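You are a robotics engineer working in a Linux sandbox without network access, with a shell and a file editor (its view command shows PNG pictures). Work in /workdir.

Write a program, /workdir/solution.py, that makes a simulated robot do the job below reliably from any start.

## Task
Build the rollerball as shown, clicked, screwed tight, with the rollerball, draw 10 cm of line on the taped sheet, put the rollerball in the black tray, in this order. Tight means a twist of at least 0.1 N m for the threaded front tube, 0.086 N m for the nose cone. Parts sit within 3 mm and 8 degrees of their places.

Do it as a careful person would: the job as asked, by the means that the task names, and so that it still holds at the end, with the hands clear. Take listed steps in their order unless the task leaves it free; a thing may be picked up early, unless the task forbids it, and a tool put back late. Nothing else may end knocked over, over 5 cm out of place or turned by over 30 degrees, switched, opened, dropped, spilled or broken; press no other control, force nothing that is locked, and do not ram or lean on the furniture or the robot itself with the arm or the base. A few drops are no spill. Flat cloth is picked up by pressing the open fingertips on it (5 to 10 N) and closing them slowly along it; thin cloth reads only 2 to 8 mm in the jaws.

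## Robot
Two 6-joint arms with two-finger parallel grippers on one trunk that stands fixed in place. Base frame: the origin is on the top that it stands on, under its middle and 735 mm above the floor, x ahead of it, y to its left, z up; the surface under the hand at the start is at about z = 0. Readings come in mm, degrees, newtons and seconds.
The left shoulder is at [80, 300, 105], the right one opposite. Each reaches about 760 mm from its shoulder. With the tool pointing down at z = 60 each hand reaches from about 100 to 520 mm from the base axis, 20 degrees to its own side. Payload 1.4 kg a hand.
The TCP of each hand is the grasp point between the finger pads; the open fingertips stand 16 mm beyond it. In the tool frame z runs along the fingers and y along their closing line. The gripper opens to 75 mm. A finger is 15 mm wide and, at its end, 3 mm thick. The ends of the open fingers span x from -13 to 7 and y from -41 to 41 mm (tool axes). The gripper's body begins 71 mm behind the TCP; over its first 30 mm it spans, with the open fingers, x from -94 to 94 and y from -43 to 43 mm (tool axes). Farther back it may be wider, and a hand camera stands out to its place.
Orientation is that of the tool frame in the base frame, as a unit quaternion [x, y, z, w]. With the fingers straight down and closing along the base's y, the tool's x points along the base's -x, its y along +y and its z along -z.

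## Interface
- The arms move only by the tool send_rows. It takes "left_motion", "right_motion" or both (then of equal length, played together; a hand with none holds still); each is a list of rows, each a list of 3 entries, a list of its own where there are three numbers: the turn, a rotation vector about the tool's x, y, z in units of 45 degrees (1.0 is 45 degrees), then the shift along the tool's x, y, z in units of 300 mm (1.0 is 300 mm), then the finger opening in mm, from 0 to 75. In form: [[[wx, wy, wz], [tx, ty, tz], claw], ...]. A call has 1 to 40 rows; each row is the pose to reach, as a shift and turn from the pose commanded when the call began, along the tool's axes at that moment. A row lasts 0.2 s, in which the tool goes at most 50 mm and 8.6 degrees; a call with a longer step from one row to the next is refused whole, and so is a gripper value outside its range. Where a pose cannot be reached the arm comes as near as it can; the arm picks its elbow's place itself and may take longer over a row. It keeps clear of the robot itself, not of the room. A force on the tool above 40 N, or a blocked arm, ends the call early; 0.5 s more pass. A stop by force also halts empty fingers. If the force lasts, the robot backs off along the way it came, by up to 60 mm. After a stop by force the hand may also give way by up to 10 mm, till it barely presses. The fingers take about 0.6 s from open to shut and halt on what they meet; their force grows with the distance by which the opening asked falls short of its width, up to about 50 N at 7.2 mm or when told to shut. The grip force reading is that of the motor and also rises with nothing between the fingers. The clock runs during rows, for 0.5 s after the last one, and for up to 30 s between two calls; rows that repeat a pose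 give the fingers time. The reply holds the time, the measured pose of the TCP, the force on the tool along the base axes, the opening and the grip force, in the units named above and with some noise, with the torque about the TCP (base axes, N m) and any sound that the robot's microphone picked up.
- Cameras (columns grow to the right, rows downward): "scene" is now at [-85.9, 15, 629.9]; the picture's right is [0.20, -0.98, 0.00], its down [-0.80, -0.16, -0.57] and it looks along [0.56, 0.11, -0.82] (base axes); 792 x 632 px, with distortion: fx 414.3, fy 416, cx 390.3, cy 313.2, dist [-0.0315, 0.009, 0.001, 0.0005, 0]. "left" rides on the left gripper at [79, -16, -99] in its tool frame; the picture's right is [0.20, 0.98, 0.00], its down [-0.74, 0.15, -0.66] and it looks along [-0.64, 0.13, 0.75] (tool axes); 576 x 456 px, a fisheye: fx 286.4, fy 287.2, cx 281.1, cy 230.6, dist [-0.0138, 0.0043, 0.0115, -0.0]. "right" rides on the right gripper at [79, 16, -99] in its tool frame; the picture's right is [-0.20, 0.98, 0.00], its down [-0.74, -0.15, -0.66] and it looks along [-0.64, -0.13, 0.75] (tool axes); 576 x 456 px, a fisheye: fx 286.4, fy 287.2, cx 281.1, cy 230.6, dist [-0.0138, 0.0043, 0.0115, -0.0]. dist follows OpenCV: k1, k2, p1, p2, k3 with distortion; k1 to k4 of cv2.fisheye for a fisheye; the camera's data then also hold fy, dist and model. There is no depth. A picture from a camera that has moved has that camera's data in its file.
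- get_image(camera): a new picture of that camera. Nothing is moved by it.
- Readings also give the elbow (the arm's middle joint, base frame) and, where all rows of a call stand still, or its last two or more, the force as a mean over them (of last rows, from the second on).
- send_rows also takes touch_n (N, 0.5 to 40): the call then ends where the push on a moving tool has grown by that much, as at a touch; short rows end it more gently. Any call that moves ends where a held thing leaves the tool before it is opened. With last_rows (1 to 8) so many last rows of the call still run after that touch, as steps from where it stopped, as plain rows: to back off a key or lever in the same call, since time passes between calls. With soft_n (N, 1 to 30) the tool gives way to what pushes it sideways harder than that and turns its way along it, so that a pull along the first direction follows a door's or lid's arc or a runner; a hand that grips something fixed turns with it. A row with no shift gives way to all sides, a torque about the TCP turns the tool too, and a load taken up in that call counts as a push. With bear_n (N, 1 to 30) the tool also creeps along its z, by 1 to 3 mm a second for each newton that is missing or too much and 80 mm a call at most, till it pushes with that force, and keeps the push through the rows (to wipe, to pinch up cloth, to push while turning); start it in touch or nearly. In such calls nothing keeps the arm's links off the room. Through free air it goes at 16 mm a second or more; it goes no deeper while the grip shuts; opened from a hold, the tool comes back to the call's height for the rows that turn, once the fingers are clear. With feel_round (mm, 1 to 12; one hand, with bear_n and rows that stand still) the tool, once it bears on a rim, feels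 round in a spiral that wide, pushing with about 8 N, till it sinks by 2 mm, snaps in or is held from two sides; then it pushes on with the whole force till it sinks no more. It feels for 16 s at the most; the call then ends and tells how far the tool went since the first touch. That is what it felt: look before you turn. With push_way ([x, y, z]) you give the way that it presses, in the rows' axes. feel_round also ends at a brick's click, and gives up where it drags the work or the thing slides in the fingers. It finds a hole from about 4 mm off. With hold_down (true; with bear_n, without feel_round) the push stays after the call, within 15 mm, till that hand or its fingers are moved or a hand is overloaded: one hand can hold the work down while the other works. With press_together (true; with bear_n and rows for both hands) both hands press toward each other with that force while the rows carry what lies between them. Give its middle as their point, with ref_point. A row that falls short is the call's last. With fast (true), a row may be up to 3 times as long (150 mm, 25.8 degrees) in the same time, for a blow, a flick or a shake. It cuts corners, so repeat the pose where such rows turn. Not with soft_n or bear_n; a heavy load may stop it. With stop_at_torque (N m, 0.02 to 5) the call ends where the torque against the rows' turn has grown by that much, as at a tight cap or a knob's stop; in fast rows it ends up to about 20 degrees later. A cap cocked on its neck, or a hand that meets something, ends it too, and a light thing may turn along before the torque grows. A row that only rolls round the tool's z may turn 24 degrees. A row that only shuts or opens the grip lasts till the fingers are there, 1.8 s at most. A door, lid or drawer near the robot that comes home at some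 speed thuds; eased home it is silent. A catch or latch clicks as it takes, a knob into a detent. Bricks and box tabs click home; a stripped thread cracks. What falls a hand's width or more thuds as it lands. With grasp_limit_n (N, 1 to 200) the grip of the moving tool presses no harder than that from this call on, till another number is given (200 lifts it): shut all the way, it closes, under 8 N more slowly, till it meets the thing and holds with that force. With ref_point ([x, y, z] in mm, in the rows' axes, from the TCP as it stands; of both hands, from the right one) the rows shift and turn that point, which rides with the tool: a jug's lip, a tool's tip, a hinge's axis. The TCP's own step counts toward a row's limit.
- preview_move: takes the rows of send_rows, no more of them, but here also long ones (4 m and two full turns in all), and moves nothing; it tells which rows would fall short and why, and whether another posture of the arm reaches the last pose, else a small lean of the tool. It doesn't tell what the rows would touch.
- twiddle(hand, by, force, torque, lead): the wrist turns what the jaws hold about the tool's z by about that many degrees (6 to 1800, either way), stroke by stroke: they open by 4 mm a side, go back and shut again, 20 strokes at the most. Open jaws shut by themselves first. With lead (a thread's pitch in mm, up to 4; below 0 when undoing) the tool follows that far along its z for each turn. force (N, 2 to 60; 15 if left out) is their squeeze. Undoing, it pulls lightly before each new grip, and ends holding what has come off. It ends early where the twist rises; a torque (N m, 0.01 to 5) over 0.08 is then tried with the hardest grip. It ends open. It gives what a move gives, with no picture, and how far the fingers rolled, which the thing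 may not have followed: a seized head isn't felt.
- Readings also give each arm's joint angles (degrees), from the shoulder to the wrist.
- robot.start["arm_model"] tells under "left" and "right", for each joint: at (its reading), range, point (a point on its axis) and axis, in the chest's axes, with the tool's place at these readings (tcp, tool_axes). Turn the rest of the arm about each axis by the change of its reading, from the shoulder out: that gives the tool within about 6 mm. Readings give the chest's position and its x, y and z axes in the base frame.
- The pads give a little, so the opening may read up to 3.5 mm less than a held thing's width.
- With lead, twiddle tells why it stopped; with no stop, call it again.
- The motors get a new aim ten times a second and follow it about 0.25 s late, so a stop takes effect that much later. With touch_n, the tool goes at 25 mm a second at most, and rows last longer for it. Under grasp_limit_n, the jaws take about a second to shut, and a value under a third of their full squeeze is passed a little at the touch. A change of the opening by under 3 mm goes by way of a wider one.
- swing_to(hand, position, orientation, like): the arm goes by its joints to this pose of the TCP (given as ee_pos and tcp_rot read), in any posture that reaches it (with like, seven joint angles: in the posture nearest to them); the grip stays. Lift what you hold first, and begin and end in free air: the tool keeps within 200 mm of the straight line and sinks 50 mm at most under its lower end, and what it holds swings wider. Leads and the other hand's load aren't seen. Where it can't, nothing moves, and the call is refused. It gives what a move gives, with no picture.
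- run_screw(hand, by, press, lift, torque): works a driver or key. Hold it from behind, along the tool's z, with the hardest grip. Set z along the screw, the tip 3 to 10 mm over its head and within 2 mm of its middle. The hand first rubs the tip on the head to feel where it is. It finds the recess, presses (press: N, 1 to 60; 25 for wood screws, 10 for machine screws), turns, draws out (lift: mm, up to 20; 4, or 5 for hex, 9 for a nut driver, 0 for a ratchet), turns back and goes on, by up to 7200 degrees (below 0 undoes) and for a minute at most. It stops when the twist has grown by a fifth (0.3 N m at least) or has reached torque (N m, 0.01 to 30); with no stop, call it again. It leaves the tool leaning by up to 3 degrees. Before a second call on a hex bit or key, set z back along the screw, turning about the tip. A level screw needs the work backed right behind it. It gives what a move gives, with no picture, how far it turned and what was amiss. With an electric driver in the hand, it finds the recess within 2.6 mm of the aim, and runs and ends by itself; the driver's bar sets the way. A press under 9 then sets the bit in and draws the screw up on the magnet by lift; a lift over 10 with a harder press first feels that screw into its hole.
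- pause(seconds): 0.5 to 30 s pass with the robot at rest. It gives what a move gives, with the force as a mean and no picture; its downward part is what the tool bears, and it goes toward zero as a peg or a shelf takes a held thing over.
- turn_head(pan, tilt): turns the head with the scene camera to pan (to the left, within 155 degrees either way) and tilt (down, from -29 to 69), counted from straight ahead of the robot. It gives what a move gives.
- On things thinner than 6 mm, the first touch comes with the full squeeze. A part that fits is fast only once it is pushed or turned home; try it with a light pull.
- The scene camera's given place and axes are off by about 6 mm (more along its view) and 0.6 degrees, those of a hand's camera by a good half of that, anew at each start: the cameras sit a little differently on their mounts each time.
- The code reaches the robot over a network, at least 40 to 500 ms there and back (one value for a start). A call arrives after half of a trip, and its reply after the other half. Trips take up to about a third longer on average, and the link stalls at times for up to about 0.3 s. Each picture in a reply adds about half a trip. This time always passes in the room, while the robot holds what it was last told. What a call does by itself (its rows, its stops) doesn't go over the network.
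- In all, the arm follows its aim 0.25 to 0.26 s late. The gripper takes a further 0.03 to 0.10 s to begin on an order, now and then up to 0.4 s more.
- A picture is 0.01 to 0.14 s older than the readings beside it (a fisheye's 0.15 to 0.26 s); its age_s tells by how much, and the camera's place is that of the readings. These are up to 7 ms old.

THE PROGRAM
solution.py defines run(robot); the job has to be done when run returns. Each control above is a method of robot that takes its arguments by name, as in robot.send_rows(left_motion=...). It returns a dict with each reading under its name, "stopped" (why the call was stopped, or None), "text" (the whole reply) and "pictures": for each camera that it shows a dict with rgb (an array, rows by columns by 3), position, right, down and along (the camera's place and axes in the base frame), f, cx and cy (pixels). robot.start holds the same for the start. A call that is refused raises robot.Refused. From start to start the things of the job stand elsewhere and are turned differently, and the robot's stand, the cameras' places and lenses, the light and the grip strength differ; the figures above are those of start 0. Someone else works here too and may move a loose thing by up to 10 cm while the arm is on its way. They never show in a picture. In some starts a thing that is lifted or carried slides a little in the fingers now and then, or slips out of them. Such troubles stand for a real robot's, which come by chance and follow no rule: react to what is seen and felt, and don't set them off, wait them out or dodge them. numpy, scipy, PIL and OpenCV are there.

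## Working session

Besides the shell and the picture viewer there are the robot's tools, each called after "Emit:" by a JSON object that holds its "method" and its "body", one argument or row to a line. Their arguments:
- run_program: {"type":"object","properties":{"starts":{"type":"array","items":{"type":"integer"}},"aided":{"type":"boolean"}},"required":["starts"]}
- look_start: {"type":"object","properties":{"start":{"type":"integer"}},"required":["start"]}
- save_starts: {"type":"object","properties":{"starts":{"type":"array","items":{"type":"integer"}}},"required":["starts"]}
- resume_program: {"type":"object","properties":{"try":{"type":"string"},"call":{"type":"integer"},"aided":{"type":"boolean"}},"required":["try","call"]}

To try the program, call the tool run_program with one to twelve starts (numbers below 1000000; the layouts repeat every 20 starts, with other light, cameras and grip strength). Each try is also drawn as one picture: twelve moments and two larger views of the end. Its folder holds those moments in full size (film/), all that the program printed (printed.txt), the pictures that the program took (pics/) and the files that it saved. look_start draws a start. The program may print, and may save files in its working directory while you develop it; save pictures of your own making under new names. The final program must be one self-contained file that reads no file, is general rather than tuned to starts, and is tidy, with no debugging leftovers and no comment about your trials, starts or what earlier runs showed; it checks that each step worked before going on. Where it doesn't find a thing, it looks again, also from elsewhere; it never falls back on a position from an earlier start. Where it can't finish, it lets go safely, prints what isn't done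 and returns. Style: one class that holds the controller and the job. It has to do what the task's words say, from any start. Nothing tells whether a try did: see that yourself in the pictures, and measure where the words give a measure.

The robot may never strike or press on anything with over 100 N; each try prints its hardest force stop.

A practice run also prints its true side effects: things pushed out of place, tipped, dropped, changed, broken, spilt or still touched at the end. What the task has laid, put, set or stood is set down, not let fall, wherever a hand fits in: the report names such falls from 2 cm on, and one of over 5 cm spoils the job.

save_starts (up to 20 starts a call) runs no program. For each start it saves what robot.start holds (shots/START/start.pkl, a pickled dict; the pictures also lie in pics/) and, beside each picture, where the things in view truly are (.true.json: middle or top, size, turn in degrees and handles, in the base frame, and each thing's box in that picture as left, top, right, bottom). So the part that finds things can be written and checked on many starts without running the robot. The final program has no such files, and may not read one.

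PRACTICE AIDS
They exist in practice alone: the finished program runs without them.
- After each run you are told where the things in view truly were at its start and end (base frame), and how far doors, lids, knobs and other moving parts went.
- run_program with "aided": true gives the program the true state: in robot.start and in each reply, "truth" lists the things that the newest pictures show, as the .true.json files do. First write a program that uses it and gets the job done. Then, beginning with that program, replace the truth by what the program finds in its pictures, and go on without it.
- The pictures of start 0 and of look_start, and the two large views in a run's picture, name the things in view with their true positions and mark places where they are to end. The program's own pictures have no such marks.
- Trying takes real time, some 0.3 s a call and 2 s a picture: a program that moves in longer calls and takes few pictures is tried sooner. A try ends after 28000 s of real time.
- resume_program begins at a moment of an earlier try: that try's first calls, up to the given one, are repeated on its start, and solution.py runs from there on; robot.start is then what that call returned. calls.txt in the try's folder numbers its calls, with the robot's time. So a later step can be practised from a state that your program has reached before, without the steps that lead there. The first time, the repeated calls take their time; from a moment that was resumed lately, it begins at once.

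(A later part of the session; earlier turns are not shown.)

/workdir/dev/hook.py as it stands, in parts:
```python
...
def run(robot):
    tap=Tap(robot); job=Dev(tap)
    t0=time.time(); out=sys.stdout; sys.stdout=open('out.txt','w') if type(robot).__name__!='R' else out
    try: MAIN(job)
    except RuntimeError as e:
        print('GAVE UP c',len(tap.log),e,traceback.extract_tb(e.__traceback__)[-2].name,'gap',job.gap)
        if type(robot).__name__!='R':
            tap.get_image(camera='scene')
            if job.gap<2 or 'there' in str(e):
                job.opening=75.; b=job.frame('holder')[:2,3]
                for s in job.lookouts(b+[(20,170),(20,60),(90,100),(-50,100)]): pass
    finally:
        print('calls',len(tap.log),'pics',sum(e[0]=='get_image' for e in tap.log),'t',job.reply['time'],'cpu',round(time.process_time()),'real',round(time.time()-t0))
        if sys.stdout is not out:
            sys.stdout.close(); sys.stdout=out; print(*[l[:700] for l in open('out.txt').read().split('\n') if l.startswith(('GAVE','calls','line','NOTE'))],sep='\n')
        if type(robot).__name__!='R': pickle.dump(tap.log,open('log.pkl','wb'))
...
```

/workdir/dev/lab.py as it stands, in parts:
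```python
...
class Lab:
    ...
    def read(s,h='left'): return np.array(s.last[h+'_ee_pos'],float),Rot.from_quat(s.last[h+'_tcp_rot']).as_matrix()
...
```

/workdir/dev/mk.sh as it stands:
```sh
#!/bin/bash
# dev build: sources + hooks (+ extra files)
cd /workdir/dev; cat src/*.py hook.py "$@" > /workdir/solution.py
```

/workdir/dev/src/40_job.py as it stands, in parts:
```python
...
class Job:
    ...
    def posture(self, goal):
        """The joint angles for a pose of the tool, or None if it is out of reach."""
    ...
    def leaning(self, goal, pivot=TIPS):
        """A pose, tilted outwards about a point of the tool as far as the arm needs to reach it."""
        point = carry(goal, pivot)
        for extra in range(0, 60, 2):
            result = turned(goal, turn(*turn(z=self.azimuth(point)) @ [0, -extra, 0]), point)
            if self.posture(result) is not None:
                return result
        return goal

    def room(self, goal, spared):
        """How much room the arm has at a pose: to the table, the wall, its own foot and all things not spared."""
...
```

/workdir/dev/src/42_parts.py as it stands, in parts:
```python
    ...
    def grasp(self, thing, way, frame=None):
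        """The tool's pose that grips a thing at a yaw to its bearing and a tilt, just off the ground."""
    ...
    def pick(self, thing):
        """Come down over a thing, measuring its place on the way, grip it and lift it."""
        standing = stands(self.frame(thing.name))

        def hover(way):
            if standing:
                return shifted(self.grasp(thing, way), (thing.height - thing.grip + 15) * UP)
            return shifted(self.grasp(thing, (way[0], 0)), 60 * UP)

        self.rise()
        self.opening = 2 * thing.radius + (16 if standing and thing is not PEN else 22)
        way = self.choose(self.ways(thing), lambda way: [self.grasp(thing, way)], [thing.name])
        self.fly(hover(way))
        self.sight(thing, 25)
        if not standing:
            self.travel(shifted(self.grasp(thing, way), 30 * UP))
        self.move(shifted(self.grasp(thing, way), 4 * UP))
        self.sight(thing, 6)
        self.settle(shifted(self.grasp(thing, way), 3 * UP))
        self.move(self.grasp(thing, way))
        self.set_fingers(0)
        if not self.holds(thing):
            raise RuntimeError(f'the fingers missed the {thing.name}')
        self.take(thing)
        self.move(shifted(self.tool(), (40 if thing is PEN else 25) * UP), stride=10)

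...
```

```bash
        return pose(point, turn(z=yaw) @ turn(y=lean)) @ pose(-along * UP) @ inverse(self.local(thing.name))

    def lay(self, thing):
        """Lay a held thing on the sheet, turned so that it can be gripped in a way that serves."""
        self.watch(thing)
        point = self.frame('sheet')[:3, 3] + (10, 15, 0)
        flipped = self.pitch(thing) < 0

        def laying(yaw, above):
            spot = carry(self.lying(thing, point, yaw), thing.grip * UP) + above * UP
            return self.carrying(thing, thing.grip, spot, yaw + 180 * flipped, -thing.rest if flipped else thing.rest)

        yaw = self.choose(
            self.azimuth(point) + np.array([-90, -80, -100, -70, 90, 80, 100, 70]),
            lambda yaw: (laying(yaw, 1), laying(yaw, 50),
                         self.grasp(thing, self.lying_ways(thing)[0], self.lying(thing, point, yaw))))
        self.fly(laying(yaw, 50))
        self.lower(laying(yaw, -4), touch=4, stage=30)
        left = self.frame(thing.name)
        self.set_fingers(2 * thing.radius + 11)
        self.expect(thing, self.lying(thing, carry(left, thing.grip * UP), heading(left[:3, 2])))
        self.move(shifted(self.tool(), 25 * UP))

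    def fetch(self, thing, least, most):
        """Get a thing into the hand at a pitch within limits; if need be, lay it down and grip it anew."""
        for _ in range(3):
            if not self.holds(thing):
                self.pick(thing)
            if thing is PEN:
                self.headroom = 75
            if least < self.pitch(thing) < most:
                return
            self.lay(thing)
        raise RuntimeError(f'the {thing.name} could not be gripped in a way that serves')

    # ------------------------------------------------------------ building

    def pen_top(self):
        return max([BARREL_LENGTH] + [part.seat + part.height for part in self.built])

    def on_pen(self, part):
        """Where a part's lower end is in the pen's frame."""
        return carry(inverse(self.frame(PEN.name)), self.frame(part.name)[:3, 3])

    def over_pen(self, part, height, yaw, off=(0, 0)):
        """The tool's pose that holds a part upright with its lower end on the pen's axis, or a little off it."""
        on_pen = min(height, self.pen_top())
        point = carry(self.frame(PEN.name), on_pen * UP) + turn(z=yaw) @ (*off, height - on_pen)
        return self.carrying(part, 0, point, yaw)

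    def foot(self, part):
        return self.local(part.name)[:3, 3]

    def aim(self, part, height, yaw, off):
        """Bring a held part's lower end over the pen, until the camera shows it there."""
        for _ in range(4):
            self.settle(self.leaning(self.over_pen(part, height, yaw, off), self.foot(part)))
            self.watch(part, ['sheet', 'holder', PEN.name])
            wrong = self.frame(part.name)[:3, 3] - carry(self.over_pen(part, height, yaw, off), self.foot(part))
            if length(wrong[:2]) < 0.8 and wrong[2] > -3:
                return

    def put_on(self, part):
        """Lower a held part into its place on the pen and let go of it."""
        top = self.pen_top()
        yaw = self.choose(
            self.azimuth(self.frame(PEN.name)[:3, 3]) + np.array([0, 20, -20, 40, -40, 60, -60, 80, -80]),
            lambda yaw: (self.over_pen(part, part.stop, yaw), self.leaning(self.over_pen(part, top + 12, yaw))), [PEN.name])
        self.rise()
        self.travel(self.leaning(self.over_pen(part, top + 12, yaw), self.foot(part)))
        for off in ((0, 0), (0, 0), (1.5, 0), (-1.5, 0), (0, 1.2), (0, -1.2), (3, 0), (-3, 0)):
            if self.on_pen(part)[2] > top - 3:
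                self.aim(part, top + 4, yaw, off)
                self.lower(self.over_pen(part, min(part.mouth + 5, top + 4), yaw, off), self.foot(part), stage=30)
            if part.mouth < top and part.mouth - 3 < self.on_pen(part)[2] < top - 3:
                self.aim(part, part.mouth + 3, yaw, off)
            self.sounds = ''
            self.lower(self.over_pen(part, part.stop - 2, yaw, off), self.foot(part))
            if part is REFILL and 'snap' not in self.sounds and self.on_pen(part)[2] < part.mouth - 10:
                self.lower(self.over_pen(part, part.stop - 8, yaw), self.foot(part), touch=14)
            self.watch(part, ['sheet', 'holder', PEN.name])
            print(' ', part.name[-5:], (self.on_pen(part) - part.stop * UP).round(1), self.values[part.name].round(1), self.gap)
            if 'snap' in self.sounds if part is REFILL else self.on_pen(part)[2] < part.stop + 2.5:
                self.set_fingers(2 * part.radius + 14)
                self.place(part.name, part.solid, self.frame(PEN.name) @ pose((part.seat + part.turns) * UP), 0)
                return
            self.move(shifted(self.tool(), 5 * UP))
        raise RuntimeError(f'the {part.name} did not go on')

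    def twist(self, angle, lead=0.0, **options):
        """Turn the hand clockwise about the upright through the fingertips. Tells if it was stopped."""
        tool = self.tool()
        tips = carry(tool, TIPS[2] * UP)
        return self.send([shifted(turned(tool, turn(z=-done), tips), -lead * done / 360 * UP)
                          for done in np.linspace(0, angle, int(angle / 8) + 2)[1:]], **options)

    def upright_over(self, part, height, yaw):
        """The tool's pose, along the pen's axis, that grips a part whose lower end is at a height."""
        point = carry(self.frame('holder'), (BARREL_FOOT + height + part.grip) * UP)
        return self.leaning(pose(point, pointing(yaw, 0)) @ pose(-TIPS[2] * UP))

    def regrip(self, part, height, force):
        """Let go of a part on the pen, turn the wrist back and take hold of it again."""
        self.set_fingers(2 * part.radius + 14)
        back = (self.joints[5] - 100) * 1.1
        self.command([[[0, 0, angle / 45], [0, 0, 0], self.opening]
                      for angle in np.linspace(0, back, int(abs(back) / 23) + 2)[1:]])
        self.settle(self.upright_over(part, height, heading(self.tool()[:3, 1]) - 90), 1)
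        self.set_fingers(0, force)
        if not self.holds(part):
            raise RuntimeError(f'the fingers missed the {part.name} on the pen')

    def screw(self, part):
        """Run a part down its thread with a light grip, then twist it tight with a hard one."""
        goal = self.upright_over(part, part.stop, self.azimuth(self.frame('holder')[:3, 3]))
        if length(angles(goal @ inverse(self.tool()))) > 25:
            self.fly(goal)
        self.move(goal)
        done, stopped = 0, False
        while not (stopped and done > 360 * (part.turns - 1.5)):
            if done > 360 * (part.turns + 3):
                raise RuntimeError(f'the thread of the {part.name} did not take')
            self.regrip(part, part.seat + max(part.turns - done / 360, 0), 25)
            before = heading(self.tool()[:3, 1])
            stopped = self.twist(225, lead=1, stop_at_torque=0.1)
            done += max((before - heading(self.tool()[:3, 1]) + 20) % 360 - 20, 90)
        self.regrip(part, part.seat, 200)
        twists = [0]
        while np.mean(twists[-2:]) < TIGHT:
            if len(twists) > 30:
                raise RuntimeError(f'the {part.name} did not get tight')
            self.twist(6)
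            twists.append(self.reply['left_moment'][2])
        print('  tight', round(done), twists)
        self.set_fingers(2 * part.radius + 14)

    def fit_part(self, part):
        off = self.on_pen(part)
        if self.holds(part) or length(off[:2]) > 3:
            self.fetch(part, -10, 85)
            self.put_on(part)
        if part.turns:
            self.screw(part)
        del self.bodies[part.name]
        self.built.append(part)
        self.stand_pen()

E
cat > src/44_pen.py <<'E'
    # ------------------------------------------------------------ using the pen

    def stroke(self, side):
        """Draw a line along the sheet, so far beside its middle. Tells where it begins and ends."""
        self.watch(PEN)
        sheet = self.frame('sheet')
        along = sheet[:3, 0] * np.sign(sheet[0, 0])
        start, end = (sheet[:3, 3] + way * STROKE / 2 * along + side * np.cross(UP, along) for way in (-1, 1))

        def writing(option):
            return [self.carrying(PEN, PEN_LENGTH, point, self.azimuth(sheet[:3, 3]) - option[1], option[0])
                    for point in (start + 35 * UP, start, end)]

        hover, first, _ = writing(self.choose([(lean, yaw) for lean in (172, 165, 158) for yaw in (105, 112, 98)], writing))
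        self.rise()
        self.travel(hover)
        self.lower(shifted(first, -15 * UP), touch=3, stage=25)
        tool = self.tool()
        print('  touch', carry(self.frame(PEN.name), PEN_LENGTH * UP) - start, self.reply['left_contact_force'])
        self.send([shifted(tool, (end - start) * k) for k in np.linspace(0, 1, 26)[1:]],
                  bear_n=3, push_way=(self.read[:3, :3].T @ -UP).tolist())
        print('  drawn', carry(self.frame(PEN.name), PEN_LENGTH * UP) - end, self.reply['left_contact_force'])
        self.move(shifted(self.tool(), 30 * UP))
        return start, end

    def inked(self, start, end):
        """How much of a line shows between two points of the sheet, seen from one side or both."""
        along = unit(end - start)
        across = np.cross(UP, along)
        grid = (start + end) / 2 + np.arange(-80, 80, 0.5)[:, None, None] * along + np.arange(-13, 13, 0.25)[:, None] * across
        ink = np.zeros(80, bool)
        for side in (70, -70):
            self.travel(self.leaning(pose(start + 80 * along + side * across + 115 * UP, pointing(heading(along), 0))))
            shot = self.look()
            self.fit([shot], ['sheet'], radius=8)
            pixels = to_pixels(shot.lens, carry(inverse(self.camera(shot, self.values)), grid))
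            strip = sample(shot.image, pixels).mean(2).reshape(80, 4, -1).mean(1)
            valley = np.minimum(strip[:, :-20], strip[:, 20:]) - strip[:, 10:-10]
            print('  valley', valley.max(1).astype(int)[::2])
            ink |= valley.max(1) > 0.1 * np.median(strip)
            if 2 * ink.sum() >= 106:
                break
        print('line', 2 * ink.sum())
        return 2 * ink.sum()

    def draw(self):
        self.fetch(PEN, 105, 138)
        if self.inked(*self.stroke(self.free_lanes.pop(0))) < 106:
            raise RuntimeError('the line is too short')

    def find_tray(self):
        around = np.array([(120, 0), (120, -110), (110, 80), (50, -60)])
        for shot in self.lookouts(self.frame('holder')[:2, 3] + around):
            frame = self.spot_rectangle(shot, (*TRAY_SIZE[:2], 8), lambda tone: np.clip(-tone.light, 0, 0.8))
            if frame is not None:
                self.place('tray', TRAY, shifted(frame, self.table * UP), (20, 20, 1, 0.3, 0.3, 5))
                if self.fit([shot], ['tray'], radius=12)['tray'] > 0.4:
                    return
        raise RuntimeError('the black tray was not found')

    def put_away(self):
        """Lay the pen along the middle of the tray."""
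        def laying(yaw, height):
            tray = self.frame('tray')
            return self.carrying(PEN, PEN_LENGTH / 2, tray[:3, 3] + height * UP, heading(tray[:3, 0]) + yaw, 90)

        self.fetch(PEN, 80, 138)
        self.find_tray()
        print('  tray', self.frame('tray')[:3, 3])
        yaws = (0, 180) if self.frame('tray')[1, 0] < 0 else (180, 0)
        yaw = self.choose(yaws, lambda yaw: (laying(yaw, 14), laying(yaw, 45)), ['tray'])
        self.fly(laying(yaw, 45))
        if self.watch(PEN, ['tray'])['tray'] < 0.35:
            raise RuntimeError('the tray is not where it was')
        print('  tray', self.frame('tray')[:3, 3])
        self.settle(laying(yaw, 32))
        self.lower(laying(yaw, 11), touch=4, stage=25)
        print('  in tray', carry(self.frame(PEN.name), PEN.height / 2 * UP))
        left = self.frame(PEN.name)
        self.set_fingers(28)
        self.expect(PEN, left)
        self.move(self.leaning(shifted(self.tool(), 80 * UP)))
        self.fit([self.look()], ['tray', PEN.name], radius=20)

E
cat > src/49_run.py <<'E'
    def run(self):
        self.calibrate()
        self.find_board()
        for part in PARTS:
            self.fit_part(part)
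        self.free_lanes = [0, -25, 25, -45, 45]
        self.draw()
        self.put_away()


def run(robot):
    Job(robot).run()
E
sed -i "s/if n not in ('sheet','holder','pen','board','tray','fingers') else (0,0,255) if n!='pen'/if n not in ('sheet','holder','rollerball','board','tray','fingers') else (0,0,255) if n!='rollerball'/; s/if min(r.values())<0.45/if min(r.values())<0.4/" hook.py
cat > sim.py <<'E'
"""kinematic dry run: no pictures, perfect knowledge; checks that every step finds a way and reports path clearance"""
import sys,glob,pickle,numpy as np
from k1 import truth
ns={}; exec(''.join(open(f).read() for f in sorted(glob.glob('src/*.py'))),ns); globals().update(ns); ns['print']=lambda *a:None
np.set_printoptions(precision=0,suppress=True)
class Rb: start=pickle.load(open('../shots/0/start.pkl','rb')); Refused=KeyError
class Sim(Job):
    def __init__(s,T):
        Job.__init__(s,Rb); s.table=0; s.cur=None; s.notes=[]; s.worst={}; s.T=T
        B=T['rollerball']['centre']; s.place('holder',HOLDER,pose((*B[:2],0)),0); s.place('sheet',SHEET,pose((B[0]+20,B[1]-135,0)),0); s.stand_pen()
        b=T['pen parts board']; s.set_out(pose((*b['centre'][:2],0),turn(z=b['yaw'])))
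        c=T['nose cone']
        if c['tilt']>45: s.expect(PARTS[-1],s.lying(PARTS[-1],np.array(c['centre']),getattr(Sim,'yaw',43)))
    def command(s,rows,**o):
        if len(rows)>40: s.notes.append('ROWS')
        base=s.read
        for w,t,g in rows:
            goal=base@pose(np.array(t)*300,turn(*np.array(w)*45)); s.joints,short=joints_for(s.arm,goal,s.joints); s.read=forward(s.arm,s.joints)[0]
            import inspect; fn=[f.function for f in inspect.stack(0)]; fn=[f for f in fn if f in('pick','put_on','screw','lay','stroke','inked','put_away','lookouts')][0]
            s.gap=g if g else 2*s.cur.radius-1
            P=s.posture; s.posture=lambda g:s.joints; op=s.opening; s.opening=s.gap
            r=s.room(s.read,[s.cur.name,'tray']+([PEN.name] if fn in('put_on','screw') else [])); s.posture=P; s.opening=op
            if s.bodies.get(s.cur.name) and s.bodies[s.cur.name].held and fn not in('pick',):
                e=carry(s.frame(s.cur.name),[(0,0,0),(0,0,s.cur.height)])[:,2].min()
                if e<-1 and 'touch_n' not in o and 'bear_n' not in o and 'grasp_limit_n' not in o: s.notes.append(f'LOW {fn}')
            k=(s.cur.name[-5:],fn)
            if 'touch_n' in o and fn in('lay','stroke','put_away'): continue
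            if r<-4.5 and r<s.worst.get(k,0) and 'grasp_limit_n' not in o: s.worst[k]=round(r)
            if short>3: s.worst[k+('short',)]=max(round(short),s.worst.get(k+('short',),0))
        s.sounds='snap'; s.reply={'stopped':'x' if 'stop_at_torque' in o else None,'left_moment':[0,0,1],'left_contact_force':0}
    def look(s): return None
    def sight(s,*a): pass
    def fit(s,shots,names,**k): return {n:1 for n in names}
    def inked(s,start,end):
        along=unit(end-start)
        for side in(70,-70): s.travel(s.leaning(pose(start+80*along+side*np.cross(UP,along)+115*UP,pointing(heading(along),0))))
        return 120
    def choose(s,options,plan,spared=()):
        options=list(options); o=Job.choose(s,options,plan,spared); r=min(s.room(g,spared) for g in plan(o)); i=[str(x) for x in options].index(str(o))
        import inspect
        if i or r<0: s.notes.append(f"{s.cur.name[-4:]}.{inspect.stack(0)[1].function}#{i}"+(f"t{o[1]}" if isinstance(o,tuple) else '')+(f"r{r:.0f}" if r<0 else ''))
        return o
    def find_tray(s):
        next(s.lookouts(s.frame('holder')[:2,3]+[(120,0)])); t=s.T['tray']; s.place('tray',TRAY,pose((*t['top'][:2],0),turn(z=t['yaw'])),0)
    def go(s):
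        try:
            for p in PARTS: s.cur=p; s.fit_part(p)
            s.cur=PEN; s.free_lanes=[0]; s.draw(); s.put_away()
        except RuntimeError as e:
            import traceback; s.notes.append(f'FAIL {s.cur.name} {e} {[f.name for f in traceback.extract_tb(e.__traceback__)][1:]}')
if __name__=='__main__':
  for n in eval(sys.argv[1]):
    j=Sim(truth(n)); j.go(); print(n,*dict.fromkeys(j.notes),j.worst,flush=True)
E
time (python3 sim.py "range(0,20,2)" & python3 sim.py "range(1,20,2)"; wait)
```

```text
0 band.pick#1t10 {}
1 fill.pick#37t30 band.pick#34t0 {}
2 fill.pick#9t22 band.pick#19t5 {}
3 {}
4 FAIL ink refill a place is out of reach ['fit_part', 'fetch', 'pick', 'choose', 'choose', '<lambda>', 'leaning'] {}
5 {}
6 band.pick#3t10 {}
7 fill.pick#17t22 band.pick#34t0 {}
8 fill.pick#4t15 band.pick#15t5 {}
9 tube.pick#2t12 {}
10 {}
11 fill.pick#13t22 tube.pick#1t12 {}
12 fill.pick#37t30 band.pick#15t5 {}
14 fill.pick#4t15 {}
13 fill.pick#37t30 band.pick#15t5 cone.pick#3t0 cone.put_on#3 {}
16 {}
15 band.pick#30t0 {}
18 fill.pick#13t22 tube.pick#2t12 {}
17 {}
19 ball.stroke#1t112 {}
real	0m59.607s
user	1m50.346s
sys	0m0.347s
```

```bash
cd /workdir/dev; python3 - <<'E'
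def sub(f,a,b):
    s=open(f).read(); assert a in s,(f,a); open(f,'w').write(s.replace(a,b,1))
sub('src/40_job.py','''            if self.posture(result) is not None:
                return result
        raise RuntimeError('a place is out of reach')

    def room''','''            if self.posture(result) is not None:
                return result
        return goal

    def room''')
sub('src/42_parts.py',"lambda way: (self.grasp(thing, way), self.leaning(hover(way))), [thing.name])","lambda way: [self.grasp(thing, way)], [thing.name])")
E
(python3 sim.py "[4,1,13]" & python3 sim.py "[7,12,2]"; wait); ./mk.sh; tail -30 hook.py | head -5
```

```text
7 fill.pick#17t22 band.pick#34t0 {}
4 fill.pick#43t30 band.pick#3t10 tube.pick#2t12 {}
12 fill.pick#37t30 band.pick#15t5 {}
1 fill.pick#37t30 band.pick#34t0 {}
2 fill.pick#9t22 band.pick#19t5 {}
13 fill.pick#37t30 band.pick#15t5 cone.pick#3t0 cone.put_on#3 {}
    im=np.ascontiguousarray(im[::-1,::-1]); cv2.putText(im,tag,(300,900),0,0.6,(0,255,255),1)
    job.nfit=getattr(job,'nfit',0)+1; cv2.imwrite(f'fit_{job.nfit:03d}.jpg',im,[1,92])
class Dev(Job):
    def fit(self, shots, names, *a, **kw):
        r=Job.fit(self,shots,names,*a,**kw)
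```

```bash
cd /workdir/dev; sed -i "s/if job.gap<2 or 'there' in str(e):/if job.gap<2 or job.opening:/; s/for s in job.lookouts(b+\[(20,170),(20,60),(90,100),(-50,100)\]): pass/for s in job.lookouts(b+[(20,170),(20,60),(90,100),(-50,100),(20,-80)]): pass/" hook.py; ./mk.sh; python3 -c "import ast;ast.parse(open('/workdir/solution.py').read())"
```

```text
(no output)
```

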